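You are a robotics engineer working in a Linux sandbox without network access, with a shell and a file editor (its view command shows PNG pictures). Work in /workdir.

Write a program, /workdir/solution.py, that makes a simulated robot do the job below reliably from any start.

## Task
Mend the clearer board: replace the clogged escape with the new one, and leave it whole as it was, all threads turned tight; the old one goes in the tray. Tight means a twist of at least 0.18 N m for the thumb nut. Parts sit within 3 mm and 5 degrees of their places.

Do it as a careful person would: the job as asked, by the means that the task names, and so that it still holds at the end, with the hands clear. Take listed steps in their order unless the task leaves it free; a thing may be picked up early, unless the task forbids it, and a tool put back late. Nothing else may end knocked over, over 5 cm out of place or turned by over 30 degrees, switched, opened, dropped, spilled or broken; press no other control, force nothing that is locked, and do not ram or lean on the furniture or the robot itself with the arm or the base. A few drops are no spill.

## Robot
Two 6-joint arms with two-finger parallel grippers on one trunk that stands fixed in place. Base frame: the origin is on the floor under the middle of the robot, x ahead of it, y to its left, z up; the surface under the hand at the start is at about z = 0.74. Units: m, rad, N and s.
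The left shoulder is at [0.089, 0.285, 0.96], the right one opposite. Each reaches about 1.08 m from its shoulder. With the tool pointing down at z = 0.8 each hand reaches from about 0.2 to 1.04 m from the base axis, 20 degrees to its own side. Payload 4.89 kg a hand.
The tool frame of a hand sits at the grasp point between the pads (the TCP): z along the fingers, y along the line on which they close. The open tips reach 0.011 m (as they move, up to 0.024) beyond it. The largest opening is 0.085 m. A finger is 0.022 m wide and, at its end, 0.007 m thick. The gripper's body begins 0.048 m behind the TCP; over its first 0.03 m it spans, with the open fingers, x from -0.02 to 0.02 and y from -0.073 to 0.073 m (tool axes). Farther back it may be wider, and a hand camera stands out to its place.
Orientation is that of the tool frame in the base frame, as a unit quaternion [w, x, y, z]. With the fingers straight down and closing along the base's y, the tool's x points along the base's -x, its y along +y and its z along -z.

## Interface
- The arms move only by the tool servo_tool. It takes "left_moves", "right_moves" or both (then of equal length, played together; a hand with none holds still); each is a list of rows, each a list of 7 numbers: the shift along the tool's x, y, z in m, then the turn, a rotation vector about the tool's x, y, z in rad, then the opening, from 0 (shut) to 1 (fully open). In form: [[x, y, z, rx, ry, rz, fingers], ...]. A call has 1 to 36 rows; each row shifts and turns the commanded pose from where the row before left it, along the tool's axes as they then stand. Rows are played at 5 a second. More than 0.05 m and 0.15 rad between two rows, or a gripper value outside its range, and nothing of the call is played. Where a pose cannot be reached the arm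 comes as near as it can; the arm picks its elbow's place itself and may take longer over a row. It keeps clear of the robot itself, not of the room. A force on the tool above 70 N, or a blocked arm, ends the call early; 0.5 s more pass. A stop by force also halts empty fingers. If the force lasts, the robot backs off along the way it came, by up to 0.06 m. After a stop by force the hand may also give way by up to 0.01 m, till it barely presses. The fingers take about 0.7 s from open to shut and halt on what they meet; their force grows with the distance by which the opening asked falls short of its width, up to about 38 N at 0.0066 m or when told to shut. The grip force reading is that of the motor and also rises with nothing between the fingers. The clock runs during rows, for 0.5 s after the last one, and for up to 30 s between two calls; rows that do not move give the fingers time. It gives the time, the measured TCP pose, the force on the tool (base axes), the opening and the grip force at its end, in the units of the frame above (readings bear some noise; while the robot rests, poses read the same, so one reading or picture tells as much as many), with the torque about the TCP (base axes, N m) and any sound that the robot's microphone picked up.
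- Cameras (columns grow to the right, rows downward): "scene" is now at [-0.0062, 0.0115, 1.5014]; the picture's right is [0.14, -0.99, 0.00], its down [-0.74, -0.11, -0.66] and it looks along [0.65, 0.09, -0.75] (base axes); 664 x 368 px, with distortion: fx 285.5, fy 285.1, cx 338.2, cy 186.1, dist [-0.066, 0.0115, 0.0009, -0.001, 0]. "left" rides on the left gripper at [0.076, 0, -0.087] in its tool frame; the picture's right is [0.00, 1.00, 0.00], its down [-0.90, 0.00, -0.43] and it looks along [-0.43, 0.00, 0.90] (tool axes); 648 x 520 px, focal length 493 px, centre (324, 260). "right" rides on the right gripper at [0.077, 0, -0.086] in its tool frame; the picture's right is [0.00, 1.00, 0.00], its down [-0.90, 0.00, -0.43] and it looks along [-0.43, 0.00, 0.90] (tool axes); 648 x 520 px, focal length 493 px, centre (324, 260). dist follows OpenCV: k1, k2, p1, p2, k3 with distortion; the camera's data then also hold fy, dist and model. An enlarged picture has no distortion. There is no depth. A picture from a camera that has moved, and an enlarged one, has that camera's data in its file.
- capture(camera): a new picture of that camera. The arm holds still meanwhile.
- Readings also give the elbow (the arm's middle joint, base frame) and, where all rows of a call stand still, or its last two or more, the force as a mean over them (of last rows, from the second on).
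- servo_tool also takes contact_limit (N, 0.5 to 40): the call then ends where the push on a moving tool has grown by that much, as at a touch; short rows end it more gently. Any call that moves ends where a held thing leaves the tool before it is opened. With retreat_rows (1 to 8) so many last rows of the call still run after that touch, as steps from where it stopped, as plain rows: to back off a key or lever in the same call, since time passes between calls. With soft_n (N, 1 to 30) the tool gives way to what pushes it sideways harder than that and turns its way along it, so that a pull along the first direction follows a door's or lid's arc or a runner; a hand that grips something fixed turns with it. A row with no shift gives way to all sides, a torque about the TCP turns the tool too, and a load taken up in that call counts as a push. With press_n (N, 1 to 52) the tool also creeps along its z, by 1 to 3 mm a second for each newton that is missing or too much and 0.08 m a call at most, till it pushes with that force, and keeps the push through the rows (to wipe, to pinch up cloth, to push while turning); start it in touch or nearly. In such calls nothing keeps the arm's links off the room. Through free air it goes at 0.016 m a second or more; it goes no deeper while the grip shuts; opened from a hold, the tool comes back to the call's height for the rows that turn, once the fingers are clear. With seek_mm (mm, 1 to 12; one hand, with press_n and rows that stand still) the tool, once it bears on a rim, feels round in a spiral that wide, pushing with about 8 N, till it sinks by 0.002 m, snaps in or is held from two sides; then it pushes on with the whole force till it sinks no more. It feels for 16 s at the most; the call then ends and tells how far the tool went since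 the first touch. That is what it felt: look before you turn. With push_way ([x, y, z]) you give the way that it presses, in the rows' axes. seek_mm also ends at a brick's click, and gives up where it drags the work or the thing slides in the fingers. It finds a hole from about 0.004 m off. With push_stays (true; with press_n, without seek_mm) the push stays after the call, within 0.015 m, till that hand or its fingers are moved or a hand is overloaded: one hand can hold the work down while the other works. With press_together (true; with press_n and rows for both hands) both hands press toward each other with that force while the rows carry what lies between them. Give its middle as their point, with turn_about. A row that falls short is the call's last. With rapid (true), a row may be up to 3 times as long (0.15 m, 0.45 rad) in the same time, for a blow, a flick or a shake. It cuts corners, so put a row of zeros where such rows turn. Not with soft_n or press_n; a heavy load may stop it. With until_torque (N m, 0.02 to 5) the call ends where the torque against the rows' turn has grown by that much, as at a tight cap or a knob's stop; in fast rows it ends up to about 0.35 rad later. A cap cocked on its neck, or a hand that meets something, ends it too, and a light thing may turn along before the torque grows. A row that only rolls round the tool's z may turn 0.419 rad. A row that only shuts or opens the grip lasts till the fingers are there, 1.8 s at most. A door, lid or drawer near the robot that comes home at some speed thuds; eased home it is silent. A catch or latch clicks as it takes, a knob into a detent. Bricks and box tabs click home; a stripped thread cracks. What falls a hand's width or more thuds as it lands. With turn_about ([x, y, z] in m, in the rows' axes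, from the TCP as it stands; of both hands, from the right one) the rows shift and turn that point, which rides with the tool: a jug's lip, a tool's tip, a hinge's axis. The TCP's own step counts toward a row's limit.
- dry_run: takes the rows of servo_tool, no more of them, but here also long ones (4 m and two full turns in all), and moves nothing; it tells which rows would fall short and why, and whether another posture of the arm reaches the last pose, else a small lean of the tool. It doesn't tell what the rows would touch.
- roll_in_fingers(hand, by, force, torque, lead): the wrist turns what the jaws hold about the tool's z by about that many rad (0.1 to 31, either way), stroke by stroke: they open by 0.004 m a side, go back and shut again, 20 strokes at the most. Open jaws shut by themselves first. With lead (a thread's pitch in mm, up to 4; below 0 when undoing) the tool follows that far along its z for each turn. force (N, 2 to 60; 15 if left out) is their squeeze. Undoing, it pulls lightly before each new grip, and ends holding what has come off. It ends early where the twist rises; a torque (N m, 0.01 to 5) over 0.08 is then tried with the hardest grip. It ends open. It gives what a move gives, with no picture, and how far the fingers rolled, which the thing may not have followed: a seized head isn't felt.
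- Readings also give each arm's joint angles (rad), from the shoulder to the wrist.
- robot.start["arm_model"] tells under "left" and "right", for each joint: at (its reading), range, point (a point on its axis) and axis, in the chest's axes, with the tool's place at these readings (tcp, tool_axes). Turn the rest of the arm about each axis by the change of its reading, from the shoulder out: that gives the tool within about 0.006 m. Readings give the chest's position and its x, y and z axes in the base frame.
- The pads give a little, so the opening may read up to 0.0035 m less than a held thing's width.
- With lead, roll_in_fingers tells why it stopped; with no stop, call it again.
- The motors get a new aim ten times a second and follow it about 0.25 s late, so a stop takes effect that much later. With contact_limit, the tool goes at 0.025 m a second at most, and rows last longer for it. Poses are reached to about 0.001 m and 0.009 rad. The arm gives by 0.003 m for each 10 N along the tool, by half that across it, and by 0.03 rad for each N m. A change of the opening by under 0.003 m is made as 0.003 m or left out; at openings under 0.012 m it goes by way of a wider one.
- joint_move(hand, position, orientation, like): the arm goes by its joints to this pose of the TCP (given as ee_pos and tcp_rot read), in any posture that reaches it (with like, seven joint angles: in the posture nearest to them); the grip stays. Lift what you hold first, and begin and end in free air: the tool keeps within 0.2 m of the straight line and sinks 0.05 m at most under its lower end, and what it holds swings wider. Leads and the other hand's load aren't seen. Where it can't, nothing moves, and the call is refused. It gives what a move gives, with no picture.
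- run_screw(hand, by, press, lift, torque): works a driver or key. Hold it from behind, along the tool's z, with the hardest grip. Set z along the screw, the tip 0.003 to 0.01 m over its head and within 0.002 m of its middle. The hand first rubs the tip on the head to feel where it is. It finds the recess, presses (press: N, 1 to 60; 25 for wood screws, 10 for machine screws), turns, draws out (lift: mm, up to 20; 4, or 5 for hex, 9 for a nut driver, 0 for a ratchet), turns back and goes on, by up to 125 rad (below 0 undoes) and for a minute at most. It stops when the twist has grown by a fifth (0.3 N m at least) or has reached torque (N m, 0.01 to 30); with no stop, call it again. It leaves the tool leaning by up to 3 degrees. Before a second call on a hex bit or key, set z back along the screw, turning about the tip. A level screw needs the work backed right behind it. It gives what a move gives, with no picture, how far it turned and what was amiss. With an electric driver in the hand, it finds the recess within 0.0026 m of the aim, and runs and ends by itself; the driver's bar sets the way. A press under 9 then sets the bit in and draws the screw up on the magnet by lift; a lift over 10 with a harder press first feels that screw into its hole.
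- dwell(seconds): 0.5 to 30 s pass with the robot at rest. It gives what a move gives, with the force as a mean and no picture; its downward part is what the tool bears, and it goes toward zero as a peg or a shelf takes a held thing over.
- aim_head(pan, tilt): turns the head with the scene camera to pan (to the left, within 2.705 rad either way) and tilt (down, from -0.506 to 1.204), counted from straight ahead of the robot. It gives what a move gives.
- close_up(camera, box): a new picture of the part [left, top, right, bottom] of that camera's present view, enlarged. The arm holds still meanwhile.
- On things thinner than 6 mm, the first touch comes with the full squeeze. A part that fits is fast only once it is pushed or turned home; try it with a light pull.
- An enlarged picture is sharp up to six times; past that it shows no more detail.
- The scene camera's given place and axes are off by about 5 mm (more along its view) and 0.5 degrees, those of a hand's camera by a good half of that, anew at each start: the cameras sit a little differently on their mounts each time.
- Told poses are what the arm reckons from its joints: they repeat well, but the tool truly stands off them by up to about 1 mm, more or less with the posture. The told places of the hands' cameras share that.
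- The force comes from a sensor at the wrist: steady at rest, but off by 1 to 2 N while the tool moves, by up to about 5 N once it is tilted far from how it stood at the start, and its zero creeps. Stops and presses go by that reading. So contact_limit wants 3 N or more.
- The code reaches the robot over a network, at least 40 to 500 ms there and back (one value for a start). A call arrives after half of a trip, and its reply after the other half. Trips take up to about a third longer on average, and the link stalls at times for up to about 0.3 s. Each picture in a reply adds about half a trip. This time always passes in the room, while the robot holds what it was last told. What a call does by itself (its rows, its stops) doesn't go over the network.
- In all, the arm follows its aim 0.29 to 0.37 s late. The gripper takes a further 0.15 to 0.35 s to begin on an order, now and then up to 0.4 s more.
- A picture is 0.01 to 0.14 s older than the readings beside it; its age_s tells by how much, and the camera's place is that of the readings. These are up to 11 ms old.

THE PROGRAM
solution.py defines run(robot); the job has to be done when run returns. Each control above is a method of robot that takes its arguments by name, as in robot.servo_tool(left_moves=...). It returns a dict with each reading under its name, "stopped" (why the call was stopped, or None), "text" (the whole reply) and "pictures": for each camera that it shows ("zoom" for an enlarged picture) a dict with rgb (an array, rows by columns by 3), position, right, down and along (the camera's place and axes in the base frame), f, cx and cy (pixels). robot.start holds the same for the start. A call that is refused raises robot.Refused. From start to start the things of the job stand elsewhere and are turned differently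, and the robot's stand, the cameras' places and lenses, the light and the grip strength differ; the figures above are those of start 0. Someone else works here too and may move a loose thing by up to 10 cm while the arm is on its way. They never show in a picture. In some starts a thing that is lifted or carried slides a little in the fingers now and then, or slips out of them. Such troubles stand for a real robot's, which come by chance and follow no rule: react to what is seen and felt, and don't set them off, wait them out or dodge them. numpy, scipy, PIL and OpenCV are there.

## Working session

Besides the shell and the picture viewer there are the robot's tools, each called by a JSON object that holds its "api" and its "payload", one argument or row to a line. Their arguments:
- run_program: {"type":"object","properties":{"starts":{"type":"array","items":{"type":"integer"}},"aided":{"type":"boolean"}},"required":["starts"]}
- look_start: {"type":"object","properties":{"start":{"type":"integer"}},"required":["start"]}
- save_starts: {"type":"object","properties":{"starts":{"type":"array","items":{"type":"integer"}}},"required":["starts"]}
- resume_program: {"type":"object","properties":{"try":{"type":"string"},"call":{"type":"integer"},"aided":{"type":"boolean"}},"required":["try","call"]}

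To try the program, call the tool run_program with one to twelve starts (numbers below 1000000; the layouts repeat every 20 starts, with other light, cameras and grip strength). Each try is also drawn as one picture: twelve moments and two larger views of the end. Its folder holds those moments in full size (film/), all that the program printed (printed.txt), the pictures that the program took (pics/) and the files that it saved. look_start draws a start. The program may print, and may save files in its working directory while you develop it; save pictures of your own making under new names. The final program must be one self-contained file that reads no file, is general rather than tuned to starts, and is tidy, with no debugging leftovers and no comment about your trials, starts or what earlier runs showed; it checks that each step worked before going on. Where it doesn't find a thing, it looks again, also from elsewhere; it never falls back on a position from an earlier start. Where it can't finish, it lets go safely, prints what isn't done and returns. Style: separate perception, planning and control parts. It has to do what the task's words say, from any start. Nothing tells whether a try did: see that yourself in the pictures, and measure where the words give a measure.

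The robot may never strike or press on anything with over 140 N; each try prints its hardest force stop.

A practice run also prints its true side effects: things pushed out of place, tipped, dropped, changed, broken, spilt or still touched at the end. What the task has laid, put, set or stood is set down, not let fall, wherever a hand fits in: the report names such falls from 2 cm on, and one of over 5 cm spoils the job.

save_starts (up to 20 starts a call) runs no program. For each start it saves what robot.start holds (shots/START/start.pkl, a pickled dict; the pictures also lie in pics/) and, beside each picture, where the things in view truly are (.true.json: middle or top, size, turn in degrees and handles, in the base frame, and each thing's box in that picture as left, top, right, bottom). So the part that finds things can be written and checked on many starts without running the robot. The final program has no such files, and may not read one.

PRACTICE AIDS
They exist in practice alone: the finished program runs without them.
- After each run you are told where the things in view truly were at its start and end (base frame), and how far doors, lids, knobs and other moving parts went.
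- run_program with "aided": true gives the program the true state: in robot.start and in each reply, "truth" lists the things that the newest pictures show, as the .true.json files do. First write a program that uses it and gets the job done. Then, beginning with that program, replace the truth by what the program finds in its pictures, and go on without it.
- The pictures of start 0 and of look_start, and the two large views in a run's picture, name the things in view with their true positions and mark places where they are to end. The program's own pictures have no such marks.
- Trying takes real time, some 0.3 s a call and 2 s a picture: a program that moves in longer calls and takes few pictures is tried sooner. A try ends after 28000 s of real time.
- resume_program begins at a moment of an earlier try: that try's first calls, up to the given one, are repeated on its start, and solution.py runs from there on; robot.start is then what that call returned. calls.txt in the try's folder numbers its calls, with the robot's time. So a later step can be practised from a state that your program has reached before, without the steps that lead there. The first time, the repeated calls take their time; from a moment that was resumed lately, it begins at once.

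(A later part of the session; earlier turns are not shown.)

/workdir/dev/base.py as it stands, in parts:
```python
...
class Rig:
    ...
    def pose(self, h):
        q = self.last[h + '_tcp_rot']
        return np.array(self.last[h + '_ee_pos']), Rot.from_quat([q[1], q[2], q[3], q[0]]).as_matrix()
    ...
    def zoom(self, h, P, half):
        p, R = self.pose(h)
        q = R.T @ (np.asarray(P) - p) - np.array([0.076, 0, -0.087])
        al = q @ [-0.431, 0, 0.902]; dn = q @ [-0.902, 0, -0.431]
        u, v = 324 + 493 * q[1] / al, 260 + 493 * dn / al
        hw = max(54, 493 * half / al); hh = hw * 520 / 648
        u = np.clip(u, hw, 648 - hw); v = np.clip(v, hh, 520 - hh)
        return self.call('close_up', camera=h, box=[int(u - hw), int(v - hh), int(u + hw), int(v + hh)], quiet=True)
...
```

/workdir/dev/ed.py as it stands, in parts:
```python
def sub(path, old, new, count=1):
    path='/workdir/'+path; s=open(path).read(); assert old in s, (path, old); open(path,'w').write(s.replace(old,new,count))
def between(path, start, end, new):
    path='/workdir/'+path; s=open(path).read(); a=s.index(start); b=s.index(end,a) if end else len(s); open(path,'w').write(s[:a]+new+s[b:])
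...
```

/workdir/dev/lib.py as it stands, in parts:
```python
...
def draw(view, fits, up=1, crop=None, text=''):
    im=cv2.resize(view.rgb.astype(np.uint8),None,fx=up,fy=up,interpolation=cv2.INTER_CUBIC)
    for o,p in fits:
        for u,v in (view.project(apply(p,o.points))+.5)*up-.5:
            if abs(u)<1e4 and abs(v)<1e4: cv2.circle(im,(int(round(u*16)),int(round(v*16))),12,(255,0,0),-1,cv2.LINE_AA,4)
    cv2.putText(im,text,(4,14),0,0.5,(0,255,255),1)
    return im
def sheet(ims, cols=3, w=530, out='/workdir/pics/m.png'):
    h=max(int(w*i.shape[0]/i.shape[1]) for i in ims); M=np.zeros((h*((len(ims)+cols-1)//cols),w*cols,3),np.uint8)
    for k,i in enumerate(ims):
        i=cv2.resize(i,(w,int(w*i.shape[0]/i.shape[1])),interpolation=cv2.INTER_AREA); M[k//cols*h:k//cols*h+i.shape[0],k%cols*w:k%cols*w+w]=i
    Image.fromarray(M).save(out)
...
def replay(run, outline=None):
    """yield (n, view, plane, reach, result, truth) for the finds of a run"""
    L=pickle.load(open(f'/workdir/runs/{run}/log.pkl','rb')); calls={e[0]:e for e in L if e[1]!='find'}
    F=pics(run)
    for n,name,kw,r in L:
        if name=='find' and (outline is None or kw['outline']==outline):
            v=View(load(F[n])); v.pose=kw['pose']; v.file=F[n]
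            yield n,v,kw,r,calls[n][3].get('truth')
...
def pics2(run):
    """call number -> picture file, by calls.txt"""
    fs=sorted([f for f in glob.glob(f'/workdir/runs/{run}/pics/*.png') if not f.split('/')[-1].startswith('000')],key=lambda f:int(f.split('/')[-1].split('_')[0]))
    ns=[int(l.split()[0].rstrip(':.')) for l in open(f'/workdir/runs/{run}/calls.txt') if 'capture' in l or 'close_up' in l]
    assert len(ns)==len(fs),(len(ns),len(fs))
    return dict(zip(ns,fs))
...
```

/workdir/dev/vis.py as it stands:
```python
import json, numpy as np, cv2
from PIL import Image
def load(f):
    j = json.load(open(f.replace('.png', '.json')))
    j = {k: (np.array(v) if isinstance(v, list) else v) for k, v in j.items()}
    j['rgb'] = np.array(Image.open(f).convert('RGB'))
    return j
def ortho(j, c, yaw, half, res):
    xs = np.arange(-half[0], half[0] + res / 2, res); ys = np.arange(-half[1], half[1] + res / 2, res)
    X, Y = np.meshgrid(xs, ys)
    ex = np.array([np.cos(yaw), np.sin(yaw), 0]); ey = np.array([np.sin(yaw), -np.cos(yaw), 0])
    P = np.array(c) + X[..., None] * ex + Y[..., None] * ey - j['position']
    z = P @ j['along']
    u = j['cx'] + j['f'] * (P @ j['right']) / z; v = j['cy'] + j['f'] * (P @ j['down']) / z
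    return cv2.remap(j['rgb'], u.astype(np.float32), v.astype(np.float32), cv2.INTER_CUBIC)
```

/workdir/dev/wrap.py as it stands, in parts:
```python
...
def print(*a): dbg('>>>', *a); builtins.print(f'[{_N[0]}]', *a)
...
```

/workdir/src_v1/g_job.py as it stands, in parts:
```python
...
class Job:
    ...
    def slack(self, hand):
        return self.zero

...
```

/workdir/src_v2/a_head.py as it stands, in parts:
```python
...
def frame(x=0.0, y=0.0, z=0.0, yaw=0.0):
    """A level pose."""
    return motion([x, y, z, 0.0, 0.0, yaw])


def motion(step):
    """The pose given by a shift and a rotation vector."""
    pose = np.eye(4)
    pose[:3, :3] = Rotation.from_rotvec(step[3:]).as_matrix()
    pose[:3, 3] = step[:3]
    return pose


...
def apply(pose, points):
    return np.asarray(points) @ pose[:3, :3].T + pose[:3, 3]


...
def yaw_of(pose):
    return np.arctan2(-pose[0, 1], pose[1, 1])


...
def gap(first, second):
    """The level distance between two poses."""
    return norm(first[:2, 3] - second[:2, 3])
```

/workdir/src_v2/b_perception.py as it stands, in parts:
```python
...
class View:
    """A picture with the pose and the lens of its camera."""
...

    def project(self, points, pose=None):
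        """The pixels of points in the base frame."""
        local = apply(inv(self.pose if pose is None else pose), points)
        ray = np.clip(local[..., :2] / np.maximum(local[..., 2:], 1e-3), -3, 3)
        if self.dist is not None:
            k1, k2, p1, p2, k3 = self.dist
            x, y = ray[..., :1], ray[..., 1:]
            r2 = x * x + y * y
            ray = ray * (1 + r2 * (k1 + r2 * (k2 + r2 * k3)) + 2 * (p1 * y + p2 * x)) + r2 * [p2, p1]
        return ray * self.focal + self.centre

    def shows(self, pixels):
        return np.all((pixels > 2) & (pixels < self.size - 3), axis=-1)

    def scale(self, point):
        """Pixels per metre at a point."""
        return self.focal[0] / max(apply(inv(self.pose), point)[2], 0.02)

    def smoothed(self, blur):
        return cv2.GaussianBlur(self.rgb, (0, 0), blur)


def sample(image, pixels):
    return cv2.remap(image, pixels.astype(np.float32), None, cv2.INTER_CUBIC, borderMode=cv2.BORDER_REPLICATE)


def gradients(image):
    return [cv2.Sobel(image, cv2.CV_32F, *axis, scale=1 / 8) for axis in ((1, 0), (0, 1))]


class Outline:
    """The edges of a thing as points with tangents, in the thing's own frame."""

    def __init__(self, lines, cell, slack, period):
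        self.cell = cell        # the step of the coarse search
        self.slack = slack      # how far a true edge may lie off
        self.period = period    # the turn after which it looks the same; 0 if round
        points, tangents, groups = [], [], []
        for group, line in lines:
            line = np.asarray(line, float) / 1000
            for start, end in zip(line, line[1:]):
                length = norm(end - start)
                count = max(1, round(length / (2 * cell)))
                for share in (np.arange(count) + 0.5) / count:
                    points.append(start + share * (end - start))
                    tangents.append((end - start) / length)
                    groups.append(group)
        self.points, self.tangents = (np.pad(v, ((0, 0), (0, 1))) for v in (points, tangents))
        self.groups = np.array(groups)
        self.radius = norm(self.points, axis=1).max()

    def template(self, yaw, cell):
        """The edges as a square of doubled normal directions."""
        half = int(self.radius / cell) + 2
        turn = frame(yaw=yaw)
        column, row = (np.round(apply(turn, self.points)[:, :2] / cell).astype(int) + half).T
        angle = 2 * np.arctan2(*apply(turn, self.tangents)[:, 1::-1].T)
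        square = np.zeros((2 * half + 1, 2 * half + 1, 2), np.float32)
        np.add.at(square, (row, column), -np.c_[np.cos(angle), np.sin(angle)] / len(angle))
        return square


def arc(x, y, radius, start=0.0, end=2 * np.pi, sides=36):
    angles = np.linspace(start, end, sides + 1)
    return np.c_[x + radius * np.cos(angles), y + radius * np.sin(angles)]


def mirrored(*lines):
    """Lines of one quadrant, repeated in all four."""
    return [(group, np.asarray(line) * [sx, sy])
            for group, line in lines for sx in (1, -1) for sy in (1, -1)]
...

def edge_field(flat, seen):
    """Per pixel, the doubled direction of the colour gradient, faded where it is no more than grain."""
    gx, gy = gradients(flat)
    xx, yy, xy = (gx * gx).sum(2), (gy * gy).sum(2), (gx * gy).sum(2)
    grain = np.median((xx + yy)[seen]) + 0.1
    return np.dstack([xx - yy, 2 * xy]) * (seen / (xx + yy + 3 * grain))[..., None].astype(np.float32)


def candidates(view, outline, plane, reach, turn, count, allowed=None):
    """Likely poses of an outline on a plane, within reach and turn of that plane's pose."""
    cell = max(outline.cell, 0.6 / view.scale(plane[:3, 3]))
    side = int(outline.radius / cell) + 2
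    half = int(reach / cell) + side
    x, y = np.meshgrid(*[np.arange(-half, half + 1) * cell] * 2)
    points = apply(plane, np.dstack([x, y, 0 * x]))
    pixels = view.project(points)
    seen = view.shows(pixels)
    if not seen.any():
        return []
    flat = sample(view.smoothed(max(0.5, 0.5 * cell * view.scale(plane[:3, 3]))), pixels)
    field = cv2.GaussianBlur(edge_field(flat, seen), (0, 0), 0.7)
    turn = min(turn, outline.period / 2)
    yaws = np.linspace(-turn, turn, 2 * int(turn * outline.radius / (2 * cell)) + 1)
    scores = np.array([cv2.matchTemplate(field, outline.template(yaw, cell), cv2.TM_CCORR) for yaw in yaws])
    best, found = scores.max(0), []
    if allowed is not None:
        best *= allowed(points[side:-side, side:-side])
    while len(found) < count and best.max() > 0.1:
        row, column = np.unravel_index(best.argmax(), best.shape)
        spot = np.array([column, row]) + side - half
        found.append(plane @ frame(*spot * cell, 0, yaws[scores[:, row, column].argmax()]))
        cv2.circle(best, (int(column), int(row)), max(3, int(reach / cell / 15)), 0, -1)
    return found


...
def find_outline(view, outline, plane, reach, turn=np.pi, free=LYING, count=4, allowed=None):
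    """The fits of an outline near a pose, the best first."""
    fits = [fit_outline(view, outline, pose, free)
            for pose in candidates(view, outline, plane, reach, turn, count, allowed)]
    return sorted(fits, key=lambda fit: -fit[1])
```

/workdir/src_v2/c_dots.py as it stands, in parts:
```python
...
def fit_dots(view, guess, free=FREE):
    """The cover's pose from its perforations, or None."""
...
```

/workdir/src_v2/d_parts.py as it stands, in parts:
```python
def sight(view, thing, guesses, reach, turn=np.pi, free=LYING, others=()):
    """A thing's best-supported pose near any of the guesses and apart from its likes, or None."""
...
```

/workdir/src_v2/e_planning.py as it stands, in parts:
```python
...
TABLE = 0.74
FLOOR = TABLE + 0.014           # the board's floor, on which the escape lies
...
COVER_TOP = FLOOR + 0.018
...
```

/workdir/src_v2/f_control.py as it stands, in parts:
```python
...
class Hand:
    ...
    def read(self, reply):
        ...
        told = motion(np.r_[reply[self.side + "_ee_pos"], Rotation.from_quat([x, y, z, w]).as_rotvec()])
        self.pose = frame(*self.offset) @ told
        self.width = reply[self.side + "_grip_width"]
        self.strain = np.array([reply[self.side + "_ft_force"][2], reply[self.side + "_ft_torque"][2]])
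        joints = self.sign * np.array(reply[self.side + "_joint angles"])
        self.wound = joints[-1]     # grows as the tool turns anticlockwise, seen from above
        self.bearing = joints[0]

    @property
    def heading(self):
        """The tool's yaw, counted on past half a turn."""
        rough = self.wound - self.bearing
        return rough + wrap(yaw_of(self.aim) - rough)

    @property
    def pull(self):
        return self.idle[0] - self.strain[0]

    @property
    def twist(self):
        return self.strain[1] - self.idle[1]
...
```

{"api": "resume_program", "payload": {
  "try": "016_start10",
  "call": 152
}}

```text
start 10: the program ran to its end; ended at 262 s after 12 calls; force stops 0; side effects: none; picture: runs/017_start10/film.png
truly, at the start (base frame, m): clearer board middle [0.544, 0.019, 0.761], turned -84.0 degrees; new escape middle [0.57, 0.343, 0.748], turned 149.0 degrees; perforated cover middle [0.544, 0.019, 0.778], turned -84.0 degrees; thumb nut middle [0.539, 0.069, 0.78], turned -84.0 degrees; thumb nut middle [0.548, -0.031, 0.78], turned -84.0 degrees; clogged escape middle [0.544, 0.019, 0.762], turned -84.0 degrees; tray top [0.56, -0.33, 0.744], turned -103.0 degrees; tray middle [0.56, -0.33, 0.756], turned -103.0 degrees
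truly, at the end (base frame, m): clearer board middle [0.544, 0.019, 0.761], turned -84.0 degrees; new escape middle [0.57, 0.343, 0.748], turned 149.0 degrees; perforated cover middle [0.544, 0.019, 0.778], turned -84.0 degrees; thumb nut middle [0.605, 0.071, 0.762], turned 164.0 degrees; thumb nut middle [0.55, -0.03, 0.78], turned -84.0 degrees; clogged escape middle [0.544, 0.019, 0.762], turned -84.0 degrees; tray top [0.56, -0.33, 0.744], turned -103.0 degrees; leaflet middle [0.922, 0.14, 0.873], turned -107.0 degrees; separator middle [0.625, -0.811, 0.792], turned 0.0 degrees; separator middle [0.625, -0.846, 0.792], turned 0.0 degrees; separator middle [0.625, -0.879, 0.792], turned 0.0 degrees; tray middle [0.56, -0.33, 0.756], turned -103.0 degrees
[0.6249 0.0708 0.822 ]
[0.605  0.1213 0.8224]
[0.6048 0.0711 0.8323]
[0.6052 0.1209 0.8123]
[0.605  0.1312 0.8018]
```

```bash
cd /workdir && ls runs/017_start10/pics runs/017_start10/film; python3 -c "
exec(open('dev/lib.py').read())
fs=sorted(glob.glob('runs/017_start10/pics/*zoom.png'))[-5:]
sheet([np.array(Image.open(f).convert('RGB')) for f in fs]+[np.array(Image.open(sorted(glob.glob('runs/017_start10/film/*.*g'))[-1]).convert('RGB'))],3,530)
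"
```

```text
runs/017_start10/film:
00_0s.png
01_20s.png
02_36s.png
03_48s.png
04_76s.png
05_97s.png
06_118s.png
07_144s.png
08_172s.png
09_196s.png
10_234s.png
11_262s.png

runs/017_start10/pics:
186_zoom.json
186_zoom.png
188_zoom.json
188_zoom.png
190_zoom.json
190_zoom.png
193_zoom.json
193_zoom.png
195_zoom.json
195_zoom.png
```

View /workdir/pics/m.png

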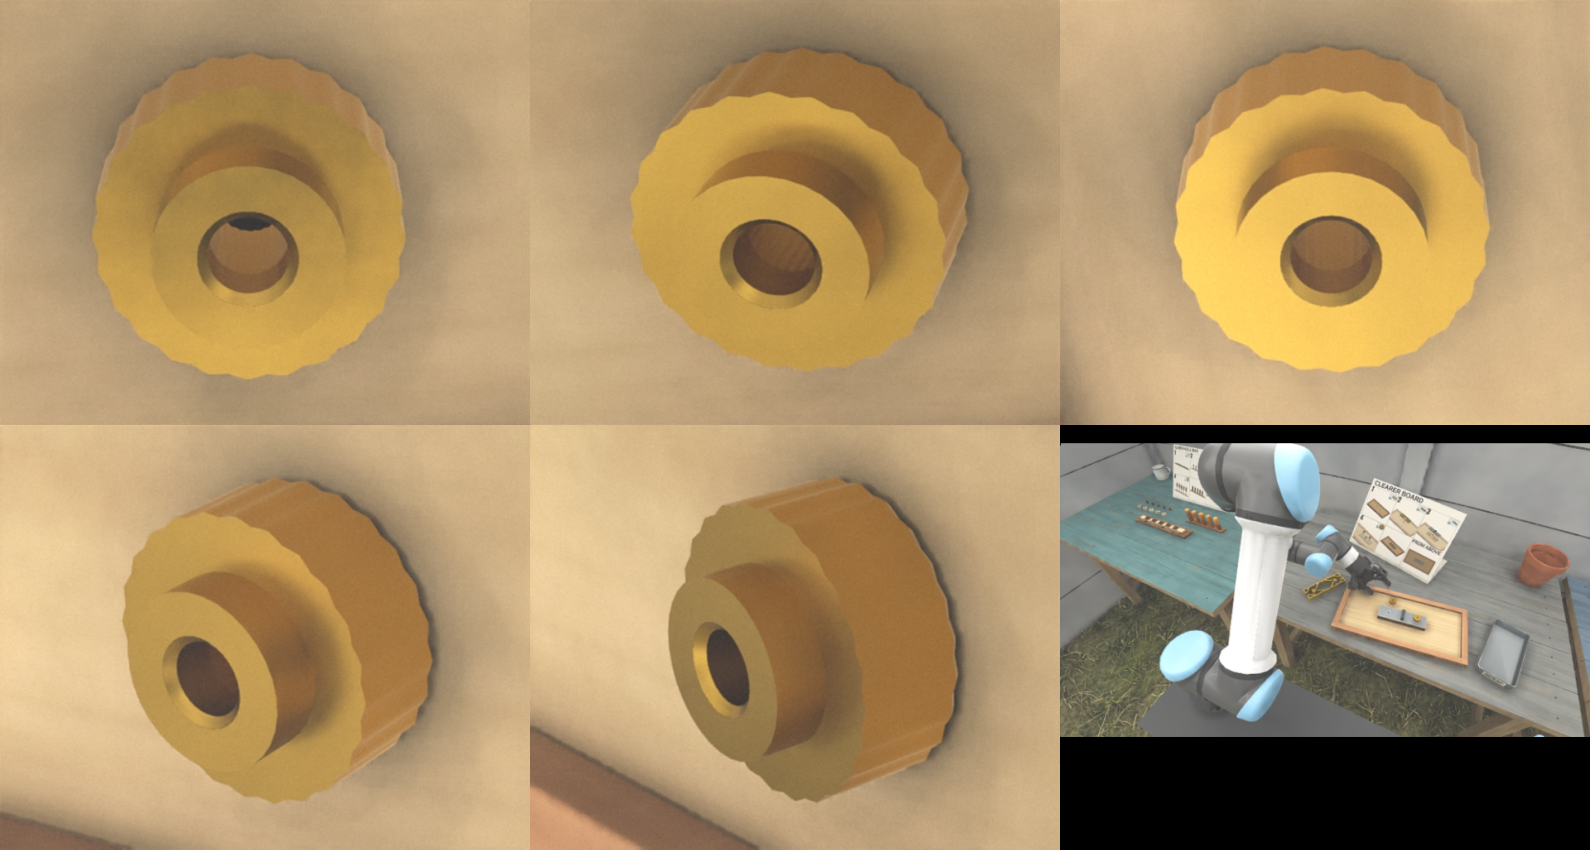

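```bash
cd /workdir && cat > dev/nutgeo.py <<'E'
exec(open('dev/lib.py').read())
mount=motion(np.array([1.76,0.07,-4.05,3.51,-4.81,-2.3])/1e3)
fs=sorted(glob.glob('runs/017_start10/pics/*zoom.png'))
ims=[]
for f in fs:
    p=load(f); p['position']=np.array(p['position'])-[0,0,0.0006]; v=View(p,mount)
    CS=Outline([(0,arc(0,0,4.0,sides=60))],0.0002,0.0002,0)
    r=find_outline(v,CS,frame(0.605,0.071,0.769),0.004); pose=r[0][0]; print(r[0][1],pose[:3,3])
    im=cv2.resize(v.rgb.astype(np.uint8),None,fx=1,fy=1)
    for rad,z in ((4.0,0),(3.35,-0.65),(7.8,0),(7.8,-5),(12.7,-5),(12.7,-14.2)):
        pts=np.c_[arc(0,0,rad,sides=40),np.full(41,z)]/1e3
        for u,w in v.project(apply(pose,pts)): cv2.circle(im,(int(u*16),int(w*16)),20,(0,0,255),-1,cv2.LINE_AA,4)
    ims.append(im)
sheet(ims,3,530)
E
python3 dev/nutgeo.py
```

```text
0.6166666666666667 [0.6056 0.0705 0.769 ]
0.6 [0.6053 0.0706 0.769 ]
0.6666666666666666 [0.6055 0.0702 0.769 ]
0.7666666666666667 [0.6055 0.0704 0.769 ]
0.9166666666666666 [0.6053 0.0703 0.769 ]
```

View /workdir/pics/m.png

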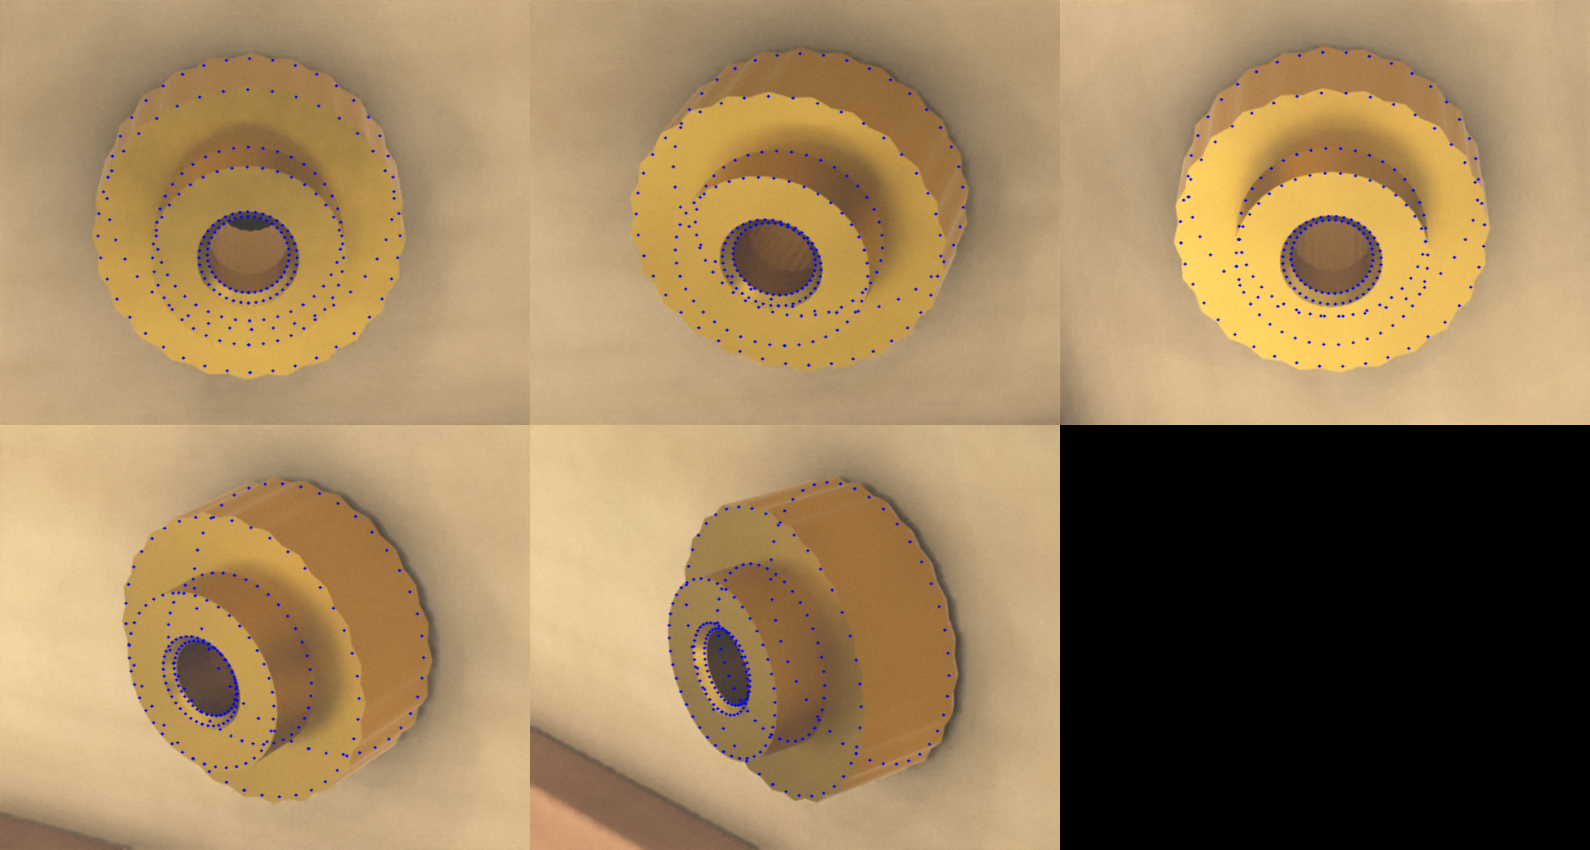

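```bash
cd /workdir && cat dev/ed.py && cat > /tmp/e1.py <<'E'
exec(open('/workdir/dev/ed.py').read())
between(B, 'class Outline:', 'def edge_field', '''class Outline:
    """The edges of a flat thing as points with tangents, in the thing's own frame. They are given in mm."""

    def __init__(self, lines, cell, slack, period, depth=0.0):
        self.cell = cell        # the step of the coarse search
        self.slack = slack      # how far a true edge may lie off
        self.period = period    # the turn after which it looks the same; 0 if round
        points, tangents, groups = [], [], []
        for group, line in lines:
            line = np.c_[line, np.full(len(line), -depth)][:, :3] / 1000
            for start, end in zip(line, line[1:]):
                length = norm(end - start)
                count = max(1, round(length / (2 * cell)))
                for share in (np.arange(count) + 0.5) / count:
                    points.append(start + share * (end - start))
                    tangents.append((end - start) / length)
                    groups.append(group)
        self.points, self.tangents, self.groups = map(np.array, (points, tangents, groups))
        self.radius = norm(self.points, axis=1).max()

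    def seen_from(self, eye):
        """The points, tangents and groups of the edges that show from a place in the thing's frame."""
        return self.points, self.tangents, self.groups

    def attitudes(self, turn, cell):
        """The ways in which it may lie on a plane."""
        turn = min(turn, self.period / 2)
        return [frame(yaw=yaw) for yaw in np.linspace(-turn, turn, 2 * int(turn * self.radius / cell / 2) + 1)]

    def cast(self, attitude, eye):
        """Its points and their tangents, as cast from an eye onto the plane that it lies on."""
        points, tangents, _ = self.seen_from(apply(inv(attitude), eye))
        rays = apply(attitude, [points, points + 1e-4 * tangents]) - eye
        starts, ends = (eye - rays * eye[2] / rays[..., 2:])[..., :2]
        return starts, (ends - starts) * 1e4


class NutOutline(Outline):
    """The edges of a thumb nut, a round head on a narrower boss, whichever way it lies."""

    def __init__(self):
        def ring(radius, depth, half=np.pi, sides=60):
            return np.c_[arc(0, 0, radius, -half, half, sides), np.full(sides + 1, -depth)]

        flanks = [(group, [(0, side * radius, -top), (0, side * radius, -bottom)])
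                  for group, radius, top, bottom in ((0, 12.8, 1, 10), (1, 7.8, 10, 15)) for side in (1, -1)]
        super().__init__([(0, ring(12.55, 0.25)), (0, ring(12.7, 10)), (1, ring(3.35, 0, sides=30)),
                          (1, ring(7.8, 10, np.pi / 2, 18)), (1, ring(7.8, 15, np.pi / 2, 18)),
                          (1, ring(4.0, 15, sides=30)), *flanks], 0.0006, 0.0004, 0)

    def seen_from(self, eye):
        way = np.array([norm(eye[:2]), 0, eye[2]]) / norm(eye)
        rays = self.points[:, None] + np.arange(0.0005, 0.02, 0.001)[:, None] * way
        radius, depth = norm(rays[..., :2], axis=2), -rays[..., 2]
        inside = (depth > 0) & (depth < NUT_HEIGHT) & (radius < np.where(depth < HEAD_HEIGHT, 0.0125, 0.0077))
        shown, turn = ~inside.any(1), frame(yaw=np.arctan2(eye[1], eye[0]))
        return apply(turn, self.points[shown]), apply(turn, self.tangents[shown]), self.groups[shown]

    def attitudes(self, turn, cell):
        return [frame(yaw=yaw) @ tipped(tilt) for tilt in np.linspace(0, np.pi, 9)
                for yaw in np.linspace(0, 2 * np.pi, max(1, round(16 * np.sin(tilt))), endpoint=False)]


def arc(x, y, radius, start=0.0, end=2 * np.pi, sides=36):
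    angles = np.linspace(start, end, sides + 1)
    return np.c_[x + radius * np.cos(angles), y + radius * np.sin(angles)]


def mirrored(*lines):
    """Lines of one quadrant, repeated in all four."""
    return [(group, np.asarray(line) * [sx, sy])
            for group, line in lines for sx in (1, -1) for sy in (1, -1)]


BOARD_EDGES = Outline(mirrored((0, [(0, 115), (230, 115), (230, 0)]),
                               (1, [(0, 95), (210, 95), (210, 0)])), 0.003, 0.002, np.pi)
TRAY_EDGES = Outline(mirrored((0, [(0, 59), (104, 59)]), (1, [(114, 49), (114, 0)]),
                              (1, arc(104, 49, 10, 0, np.pi / 2, 2))), 0.002, 0.0015, np.pi)
ESCAPE_EDGES = Outline(mirrored((0, [(0, 26), (85, 26), (85, 4.5)]),
                                (0, [(0, 23), (14.2, 23)]), (0, [(20, 23), (58, 23)]),
                                (0, [(64, 23), (82, 23), (82, 7)]),
                                (1, [(14.2, 23), (36, 4.5)]), (1, [(18.9, 23), (40.1, 4.5)]),
                                (1, [(58.3, 23), (79.2, 4.5)]), (1, [(63, 23), (82, 6.3)]),
                                (2, arc(50, 0, 7.2, 0, np.pi, 12)),
                                (2, arc(50, 0, 3.6, 0, np.pi, 10))), 0.001, 0.0003, np.pi, depth=0.8)
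COVER_EDGES = Outline(mirrored((0, [(0, 26), (85, 26), (85, 0)]),
                               (1, arc(50, 0, 3.9, 0, np.pi, 10))), 0.001, 0.0003, np.pi)
NUT_EDGES = NutOutline()
BORE_EDGES = Outline([(0, arc(0, 0, 3.35, sides=60))], 0.0002, 0.00016, 0)
STUD_EDGES = Outline([(0, arc(0, 0, 2.0, sides=48))], 0.00012, 0.0001, 0)


''')
s=open(B).read()
s=s[:s.index('def candidates(')]+'''def template(points, tangents, cell, half):
    """Edges on a plane as a square of doubled normal directions."""
    column, row = (np.round(points / cell).astype(int) + half).T
    angle, weight = 2 * np.arctan2(tangents[:, 1], tangents[:, 0]), norm(tangents, axis=1, keepdims=True)
    square = np.zeros((2 * half + 1, 2 * half + 1, 2), np.float32)
    np.add.at(square, (row, column), -np.c_[np.cos(angle), np.sin(angle)] * weight / weight.sum())
    return square


def candidates(view, outline, plane, reach, turn, count, allowed):
    """Likely poses of an outline on a plane, within reach and turn of that plane's pose, with their scores."""
    cell = max(outline.cell, 0.6 / view.scale(plane[:3, 3]))
    eye, attitudes = apply(inv(plane), view.eye), outline.attitudes(turn, cell)
    casts = [outline.cast(attitude, eye) for attitude in attitudes]
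    side = int(max(np.abs(points).max() for points, _ in casts) / cell) + 2
    half = int(reach / cell) + side
    x, y = np.meshgrid(*[np.arange(-half, half + 1) * cell] * 2)
    points = apply(plane, np.dstack([x, y, 0 * x]))
    pixels = view.project(points)
    seen = view.shows(pixels)
    if not seen.any():
        return []
    flat = sample(view.smoothed(max(0.5, 0.5 * cell * view.scale(plane[:3, 3]))), pixels)
    field = cv2.GaussianBlur(edge_field(flat, seen), (0, 0), 0.7)
    scores = np.array([cv2.matchTemplate(field, template(*cast, cell, side), cv2.TM_CCORR) for cast in casts])
    best, found = scores.max(0), []
    if allowed is not None:
        best *= allowed(points[side:-side, side:-side])
    while len(found) < count and best.max() > 0.1:
        row, column = np.unravel_index(best.argmax(), best.shape)
        spot = np.array([column, row]) + side - half
        found.append((plane @ frame(*spot * cell) @ attitudes[scores[:, row, column].argmax()], best.max()))
        cv2.circle(best, (int(column), int(row)), max(3, int(reach / cell / 15)), 0, -1)
    return found


class EdgeProbe:
    """Looks across an outline's points for edges, in units of the outline's slack."""

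    def __init__(self, view, slack, pose):
        self.view = view
        self.unit = max(1.0, slack * view.scale(pose[:3, 3]))
        self.image = view.smoothed(0.55 * self.unit)
        self.grain = self.unit * np.median(norm(np.dstack(gradients(self.image))[::3, ::3], axis=2))

    def __call__(self, pose, points, tangents, span):
        """Per point: its pixel, its normal, the way to the likeliest edge, and whether there is one."""
        pixels = self.view.project(apply(pose, points))
        along = self.view.project(apply(pose, points + 1e-4 * tangents)) - pixels
        along *= self.unit / (norm(along, axis=1, keepdims=True) + 1e-9)
        normal = along[:, ::-1] * [1, -1]
        ways = np.arange(-span - 1, span + 1.01, 0.5)
        line = pixels[:, None] + ways[:, None] * normal[:, None]
        before, middle, after = (sample(self.image, line + shift * along[:, None]) for shift in (-1, 0, 1))
        profile = (before + middle + after) / 3
        slope = norm(profile[:, 2:] - profile[:, :-2], axis=2)
        low, peak, high, ways = slope[:, :-2], slope[:, 1:-1], slope[:, 2:], ways[2:-2]
        sideways = norm(after - before, axis=2)[:, 2:-2] / 2
        is_edge = (peak >= low) & (peak > high) & (peak > 1.6 * self.grain + 0.3) & (peak > 1.5 * sideways)
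        strength = is_edge * np.sqrt(peak) * np.exp(-(ways / span) ** 2)
        pick = np.arange(len(pixels)), strength.argmax(1)
        bend = np.maximum(2 * peak[pick] - low[pick] - high[pick], 1e-9)
        way = ways[pick[1]] + 0.25 * (high[pick] - low[pick]) / bend
        return pixels, normal, way, (strength[pick] > 0) & self.view.shows(pixels)


LYING, FREE = (0, 1, 5), (0, 1, 2, 3, 4, 5)


def fit_outline(view, outline, pose, free):
    """Pull an outline onto the picture's edges. Gives its pose and the share of it that is borne out."""
    axes = outline.slack * np.diag([1, 1, 1, *[1 / outline.radius] * 3])[list(free)]
    probe = EdgeProbe(view, outline.slack, pose)

    def moved(values):
        return frame(*pose[:3, 3]) @ motion(values @ axes) @ frame(*-pose[:3, 3]) @ pose

    def misfit(values):
        shift = view.project(apply(moved(values), points)) - pixels
        return np.r_[((shift * normal).sum(1) / probe.unit ** 2 - way)[found], 0.1 * values]

    for span in (5, 5, 4, 3, 2, 2):
        points, tangents, groups = outline.seen_from(apply(inv(pose), view.eye))
        pixels, normal, way, found = probe(pose, points, tangents, span)
        if found.sum() < 12:
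            return pose, 0.0
        pose = moved(least_squares(misfit, np.zeros(len(axes)), loss="cauchy", f_scale=span / 4, max_nfev=10).x)
    pixels, _, way, found = probe(pose, points, tangents, 1.5)
    borne, shown = found & (np.abs(way) < 1), view.shows(pixels)
    return pose, min(borne[group].sum() / max(shown[group].sum(), 0.6 * group.sum())
                     for group in (groups == g for g in set(groups)))


def find_outline(view, outline, planes, reach, turn=np.pi, free=LYING, count=4, allowed=None):
    """The fits of an outline near some poses, each with its support, the best first."""
    def best_first(scored):
        return sorted(scored, key=lambda pair: -pair[1])

    found = best_first(pair for plane in planes for pair in candidates(view, outline, plane, reach, turn, count, allowed))
    return best_first(fit_outline(view, outline, pose, free) for pose, _ in found[:3 * count])


'''
open(B,'w').write(s)
sub(B,'''    def project(self, points, pose=None):''','''    @property
    def eye(self):
        return self.pose[:3, 3]

    def project(self, points, pose=None):''')
sub('/workdir/src/a_head.py','''    return norm(first[:2, 3] - second[:2, 3])
''','''    return norm(first[:2, 3] - second[:2, 3])


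def pitched(angle):
    """A turn that tips z toward x."""
    return motion([0, 0, 0, 0, angle, 0])


NUT_HEIGHT, HEAD_HEIGHT = 0.015, 0.010
NUT_RADIUS, BOSS_RADIUS = 0.013, 0.0078


def head_middle(tilt):
    """How high the middle of a tilted nut's head lies over what the nut rests on."""
    return max(NUT_RADIUS * np.sin(tilt) + HEAD_HEIGHT / 2 * abs(np.cos(tilt)),
               BOSS_RADIUS * np.sin(tilt) + (NUT_HEIGHT - HEAD_HEIGHT / 2) * np.cos(tilt))


def tipped(tilt):
    """The pose of a nut that is tipped toward x, in the frame that it would have if it stood upright there."""
    return frame(z=head_middle(tilt) - NUT_HEIGHT) @ pitched(tilt) @ frame(z=HEAD_HEIGHT / 2)


def untipped(pose):
    """The reverse: that frame, and the nut's tilt."""
    tilt = np.arccos(np.clip(pose[2, 2], -1, 1))
    return frame(*pose[:3, 3], np.arctan2(pose[1, 2], pose[0, 2])) @ pitched(tilt) @ inv(tipped(tilt)), tilt
''')
open(D,'w').write('''def sight(view, thing, planes, reach, turn=np.pi, free=LYING, others=()):
    """A thing's best-supported pose near any of some poses and apart from its likes, or None."""
    def apart(points):
        return np.all([np.ones(points.shape[:-1], bool)] + [
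            norm(view.project(points) - view.project(other[:3, 3]), axis=-1) > 0.015 * view.scale(other[:3, 3])
            for other in others], axis=0)

    dotted = fit_dots(view, planes[0], free) if thing.edges is COVER_EDGES else None
    if dotted is not None:
        return dotted
    fits = find_outline(view, thing.edges, planes, reach, turn, free, allowed=apart)
    return fits[0][0] if fits and fits[0][1] >= thing.support else None


def leanings(pose):
    """A pose, and the same leaning to its four sides."""
    return [pose @ motion([0, 0, 0, roll, pitch, 0])
            for roll, pitch in ((0, 0), (0, 0.12), (0, -0.12), (0.2, 0), (-0.2, 0))]


def find_circle(view, outline, guess, reach):
    """The middle of a bore or of a stud's tip in an enlarged view, or None."""
    fits = find_outline(view, outline, [guess], reach)
    return frame(*fits[0][0][:3, 3], yaw_of(guess)) if fits and fits[0][1] > 0.6 else None


''')
E
python3 /tmp/e1.py && cat > dev/t_nut.py <<'E'
exec(open('dev/lib.py').read())
def P(T):
    l,t=untipped(T); return '(%.1f %.1f %.1f yaw %.0f tilt %.0f)'%(*l[:3,3]*1e3,np.degrees(yaw_of(l)),np.degrees(t))
mount=motion(np.array([1.76,0.07,-4.05,3.51,-4.81,-2.3])/1e3)
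F=pics2('016_start10'); ims=[]
for f,c,tiles in [(f,(0.605,0.071),0) for f in sorted(glob.glob('runs/017_start10/pics/*zoom.png'))]+[(F[157],(0.576,0.078),1),(F[159],(0.576,0.078),1),(F[102],(0.539,0.068),1),(F[161],(0.55,-0.03),1)]:
    p=load(f); p['position']=np.array(p['position'])-[0,0,0.0006]; v=View(p,mount); t=time.time()
    planes=[frame(c[0]+x,c[1]+y,z+0.015) for z in (FLOOR,COVER_TOP,TABLE) for x in (-.04,0,.04) for y in (-.04,0,.04)] if tiles else [frame(*c,0.769)]
    r=find_outline(v,NUT_EDGES,planes,0.02 if tiles else 0.008,free=FREE)
    print('%.1fs'%(time.time()-t),[(P(p),round(float(q),2)) for p,q in r[:3]], round(float(r[-1][1]),2))
    o=copy=type('O',(),{})(); o.points=NUT_EDGES.seen_from(apply(inv(r[0][0]),v.eye))[0]
    ims.append(draw(v,[(o,r[0][0])]))
sheet(ims,3,430)
E
python3 dev/t_nut.py
```

```text
def sub(path, old, new, count=1):
    path='/workdir/'+path; s=open(path).read(); assert old in s, (path, old); open(path,'w').write(s.replace(old,new,count))
def between(path, start, end, new):
    path='/workdir/'+path; s=open(path).read(); a=s.index(start); b=s.index(end,a) if end else len(s); open(path,'w').write(s[:a]+new+s[b:])
B,C,D,E,F,G='src/b_perception.py','src/c_dots.py','src/d_parts.py','src/e_planning.py','src/f_control.py','src/g_job.py'Traceback (most recent call last):
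  File "/tmp/e1.py", line 205, in <module>
    sub('/workdir/src/a_head.py','''    return norm(first[:2, 3] - second[:2, 3])
    ~~~^^^^^^^^^^^^^^^^^^^^^^^^^^^^^^^^^^^^^^^^^^^^^^^^^^^^^^^^^^^^^^^^^^^^^^^^^^
    ''','''    return norm(first[:2, 3] - second[:2, 3])
    ^^^^^^^^^^^^^^^^^^^^^^^^^^^^^^^^^^^^^^^^^^^^^^^^^^^^
    ...<25 lines>...
        return frame(*pose[:3, 3], np.arctan2(pose[1, 2], pose[0, 2])) @ pitched(tilt) @ inv(tipped(tilt)), tilt
        ^^^^^^^^^^^^^^^^^^^^^^^^^^^^^^^^^^^^^^^^^^^^^^^^^^^^^^^^^^^^^^^^^^^^^^^^^^^^^^^^^^^^^^^^^^^^^^^^^^^^^^^^
    ''')
    ^^^^
  File "<string>", line 2, in sub
FileNotFoundError: [Errno 2] No such file or directory: '/workdir//workdir/src/a_head.py'
python3.13: can't open file '/workdir/dev/t_nut.py': [Errno 2] No such file or directory
```

```bash
cd /workdir && cp src_v2/* src/ && sed -i "s#'/workdir/src/a_head.py'#'src/a_head.py'#" /tmp/e1.py && echo "
A='src/a_head.py'" >> dev/ed.py && python3 /tmp/e1.py && cat > dev/t_nut.py <<'E'
exec(open('dev/lib.py').read())
def P(T):
    l,t=untipped(T); return '(%.1f %.1f %.1f yaw %.0f tilt %.0f)'%(*l[:3,3]*1e3,np.degrees(yaw_of(l)),np.degrees(t))
mount=motion(np.array([1.76,0.07,-4.05,3.51,-4.81,-2.3])/1e3)
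F=pics2('016_start10'); ims=[]
for f,c,tiles in [(f,(0.605,0.071),0) for f in sorted(glob.glob('runs/017_start10/pics/*zoom.png'))]+[(F[157],(0.576,0.078),1),(F[159],(0.576,0.078),1),(F[102],(0.539,0.068),1),(F[161],(0.55,-0.03),1)]:
    p=load(f); p['position']=np.array(p['position'])-[0,0,0.0006]; v=View(p,mount); t=time.time()
    planes=[frame(c[0]+x,c[1]+y,z+0.015) for z in (FLOOR,COVER_TOP,TABLE) for x in (-.04,0,.04) for y in (-.04,0,.04)] if tiles else [frame(*c,0.769)]
    r=find_outline(v,NUT_EDGES,planes,0.02 if tiles else 0.008,free=FREE)
    print('%.1fs'%(time.time()-t),[(P(p),round(float(q),2)) for p,q in r[:3]], round(float(r[-1][1]),2))
    o=copy=type('O',(),{})(); o.points=NUT_EDGES.seen_from(apply(inv(r[0][0]),v.eye))[0]
    ims.append(draw(v,[(o,r[0][0])]))
sheet(ims,3,430)
E
python3 dev/t_nut.py
```

```text
0.3s [('(604.1 70.5 773.1 yaw -5 tilt 180)', 0.89), ('(604.1 70.5 768.5 yaw 174 tilt 2)', 0.63), ('(604.1 70.5 768.5 yaw 174 tilt 2)', 0.63)] 0.03
0.4s [('(603.5 71.9 772.6 yaw -15 tilt 179)', 0.84), ('(600.9 74.9 770.8 yaw 126 tilt 165)', 0.46), ('(601.5 73.4 767.1 yaw 141 tilt 70)', 0.38)] 0.33
0.4s [('(605.4 68.3 773.0 yaw 118 tilt 180)', 0.89), ('(605.4 68.3 773.0 yaw 109 tilt 180)', 0.88), ('(605.5 68.3 768.3 yaw 75 tilt 9)', 0.47)] 0.4
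0.4s [('(603.8 72.9 771.7 yaw -58 tilt 179)', 0.89), ('(602.5 74.7 769.1 yaw 156 tilt 0)', 0.47), ('(601.2 75.8 767.1 yaw 123 tilt 49)', 0.2)] 0.17
0.4s [('(603.8 73.0 770.7 yaw -64 tilt 179)', 0.78), ('(601.7 76.6 773.0 yaw 106 tilt 180)', 0.78), ('(603.4 73.8 766.9 yaw 120 tilt 4)', 0.36)] 0.33
4.7s [('(602.9 71.9 774.8 yaw 13 tilt 179)', 0.93), ('(603.1 71.7 774.4 yaw -49 tilt 180)', 0.92), ('(603.1 71.7 774.4 yaw -32 tilt 180)', 0.92)] 0.03
4.7s [('(602.8 72.1 775.7 yaw -35 tilt 179)', 0.92), ('(602.8 72.1 775.8 yaw -39 tilt 179)', 0.92), ('(602.7 72.1 775.9 yaw -56 tilt 179)', 0.91)] 0.07
4.9s [('(540.7 67.1 782.5 yaw 95 tilt 0)', 0.8), ('(537.4 69.2 789.6 yaw 17 tilt 5)', 0.71), ('(545.5 64.5 772.9 yaw 157 tilt 24)', 0.67)] 0.24
4.9s [('(549.7 -30.4 786.9 yaw -20 tilt 4)', 0.86), ('(557.6 -35.1 770.9 yaw 158 tilt 25)', 0.65), ('(556.9 -35.7 771.2 yaw 133 tilt 24)', 0.63)] 0.28
```

```bash
cd /workdir && cat > dev/t_nut2.py <<'E'
exec(open('dev/lib.py').read())
import itertools
runs=[r.split('/')[-1] for r in sorted(glob.glob('runs/01[56]_*')) if 'start10' not in r]
data=[]
for run in runs:
    for n,v,kw,r,tr in replay(run,'NUT_EDGES'):
        if r and r[0][1]>0.5: data.append((run,n,v,r[0][0],r[0][1]))
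print(len(data),'planar support',np.round(np.sort([d[4] for d in data])[:12],2))
def ring(radius, depth, half=np.pi, sides=60): return np.c_[arc(0, 0, radius, -half, half, sides), np.full(sides + 1, -depth)]
def make(top=12.25,low=12.9,boss=8.0,slack=0.0004,cham=True,fl=12.95):
    o=NutOutline.__new__(NutOutline)
    flanks = [(g, [(0, s * r, -t), (0, s * r, -b)]) for g, r, t, b in ((0, fl, 1, 10), (1, boss, 10, 15)) for s in (1, -1)]
    Outline.__init__(o,[(0, ring(top, 0)), (0, ring(low, 10)), (1, ring(3.35, 0, sides=30)), (1, ring(boss, 10, np.pi / 2, 18)), (1, ring(boss, 15, np.pi / 2, 18)), (1, ring(4.1, 15, sides=30)), *flanks]+([(0,ring(low,0.75,np.pi/2,30))] if cham else []), 0.0006, slack, 0)
    return o
for kw in [dict(cham=False),dict(),dict(cham=False,top=12.4),dict(cham=False,low=13.1),dict(cham=False,low=12.7),dict(cham=False,slack=0.0005)]:
    o=make(**kw); S=[];Z=[]
    for run,n,v,p,q in data:
        S.append(fit_outline(v,o,p,LYING)[1]); f=fit_outline(v,o,p,FREE); Z.append((f[0][2,3]-p[2,3])*1e3)
    print(kw,np.round(np.percentile(S,[0,5,25,50,75]),2),'dz',np.round(np.percentile(Z,[5,50,95]),1))
o=make(cham=False); S=[fit_outline(v,o,p,LYING) for run,n,v,p,q in data]
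ims=[]
for k in np.argsort([s[1] for s in S])[[0,1,2,4,8,12,20,30,40,50,60,70]]:
    run,n,v,p,q=data[k]; oo=type('O',(),{})(); oo.points=o.seen_from(apply(inv(S[k][0]),v.eye))[0]
    im=draw(v,[(oo,S[k][0])],up=3); u,w=(v.project(p[:3,3])*3).astype(int); im=im[max(0,w-180):w+150,max(0,u-150):u+180].copy(); cv2.putText(im,'%s %.2f'%(run[4:],S[k][1]),(4,14),0,0.5,(0,255,255),1); ims.append(im)
sheet(ims,4,330)
E
python3 dev/t_nut2.py
```

```text
69 planar support [0.72 0.74 0.79 0.79 0.81 0.81 0.82 0.83 0.83 0.85 0.86 0.86]
{'cham': False} [0.75 0.79 0.85 0.89 0.93] dz [0.6 1.  5. ]
{} [0.74 0.78 0.85 0.88 0.91] dz [0.6 1.  3.4]
{'cham': False, 'top': 12.4} [0.8  0.83 0.87 0.91 0.95] dz [-0.4  0.   4.6]
{'cham': False, 'low': 13.1} [0.79 0.81 0.86 0.91 0.93] dz [-0.2  0.3  4.1]
{'cham': False, 'low': 12.7} [0.68 0.7  0.77 0.82 0.85] dz [1.3 1.8 5.5]
{'cham': False, 'slack': 0.0005} [0.78 0.81 0.85 0.9  0.92] dz [0.4 1.4 5.4]Traceback (most recent call last):
  File "/workdir/dev/t_nut2.py", line 22, in <module>
    for k in np.argsort([s[1] for s in S])[[0,1,2,4,8,12,20,30,40,50,60,70]]:
             ~~~~~~~~~~~~~~~~~~~~~~~~~~~~~^^^^^^^^^^^^^^^^^^^^^^^^^^^^^^^^^^
IndexError: index 70 is out of bounds for axis 0 with size 69
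```

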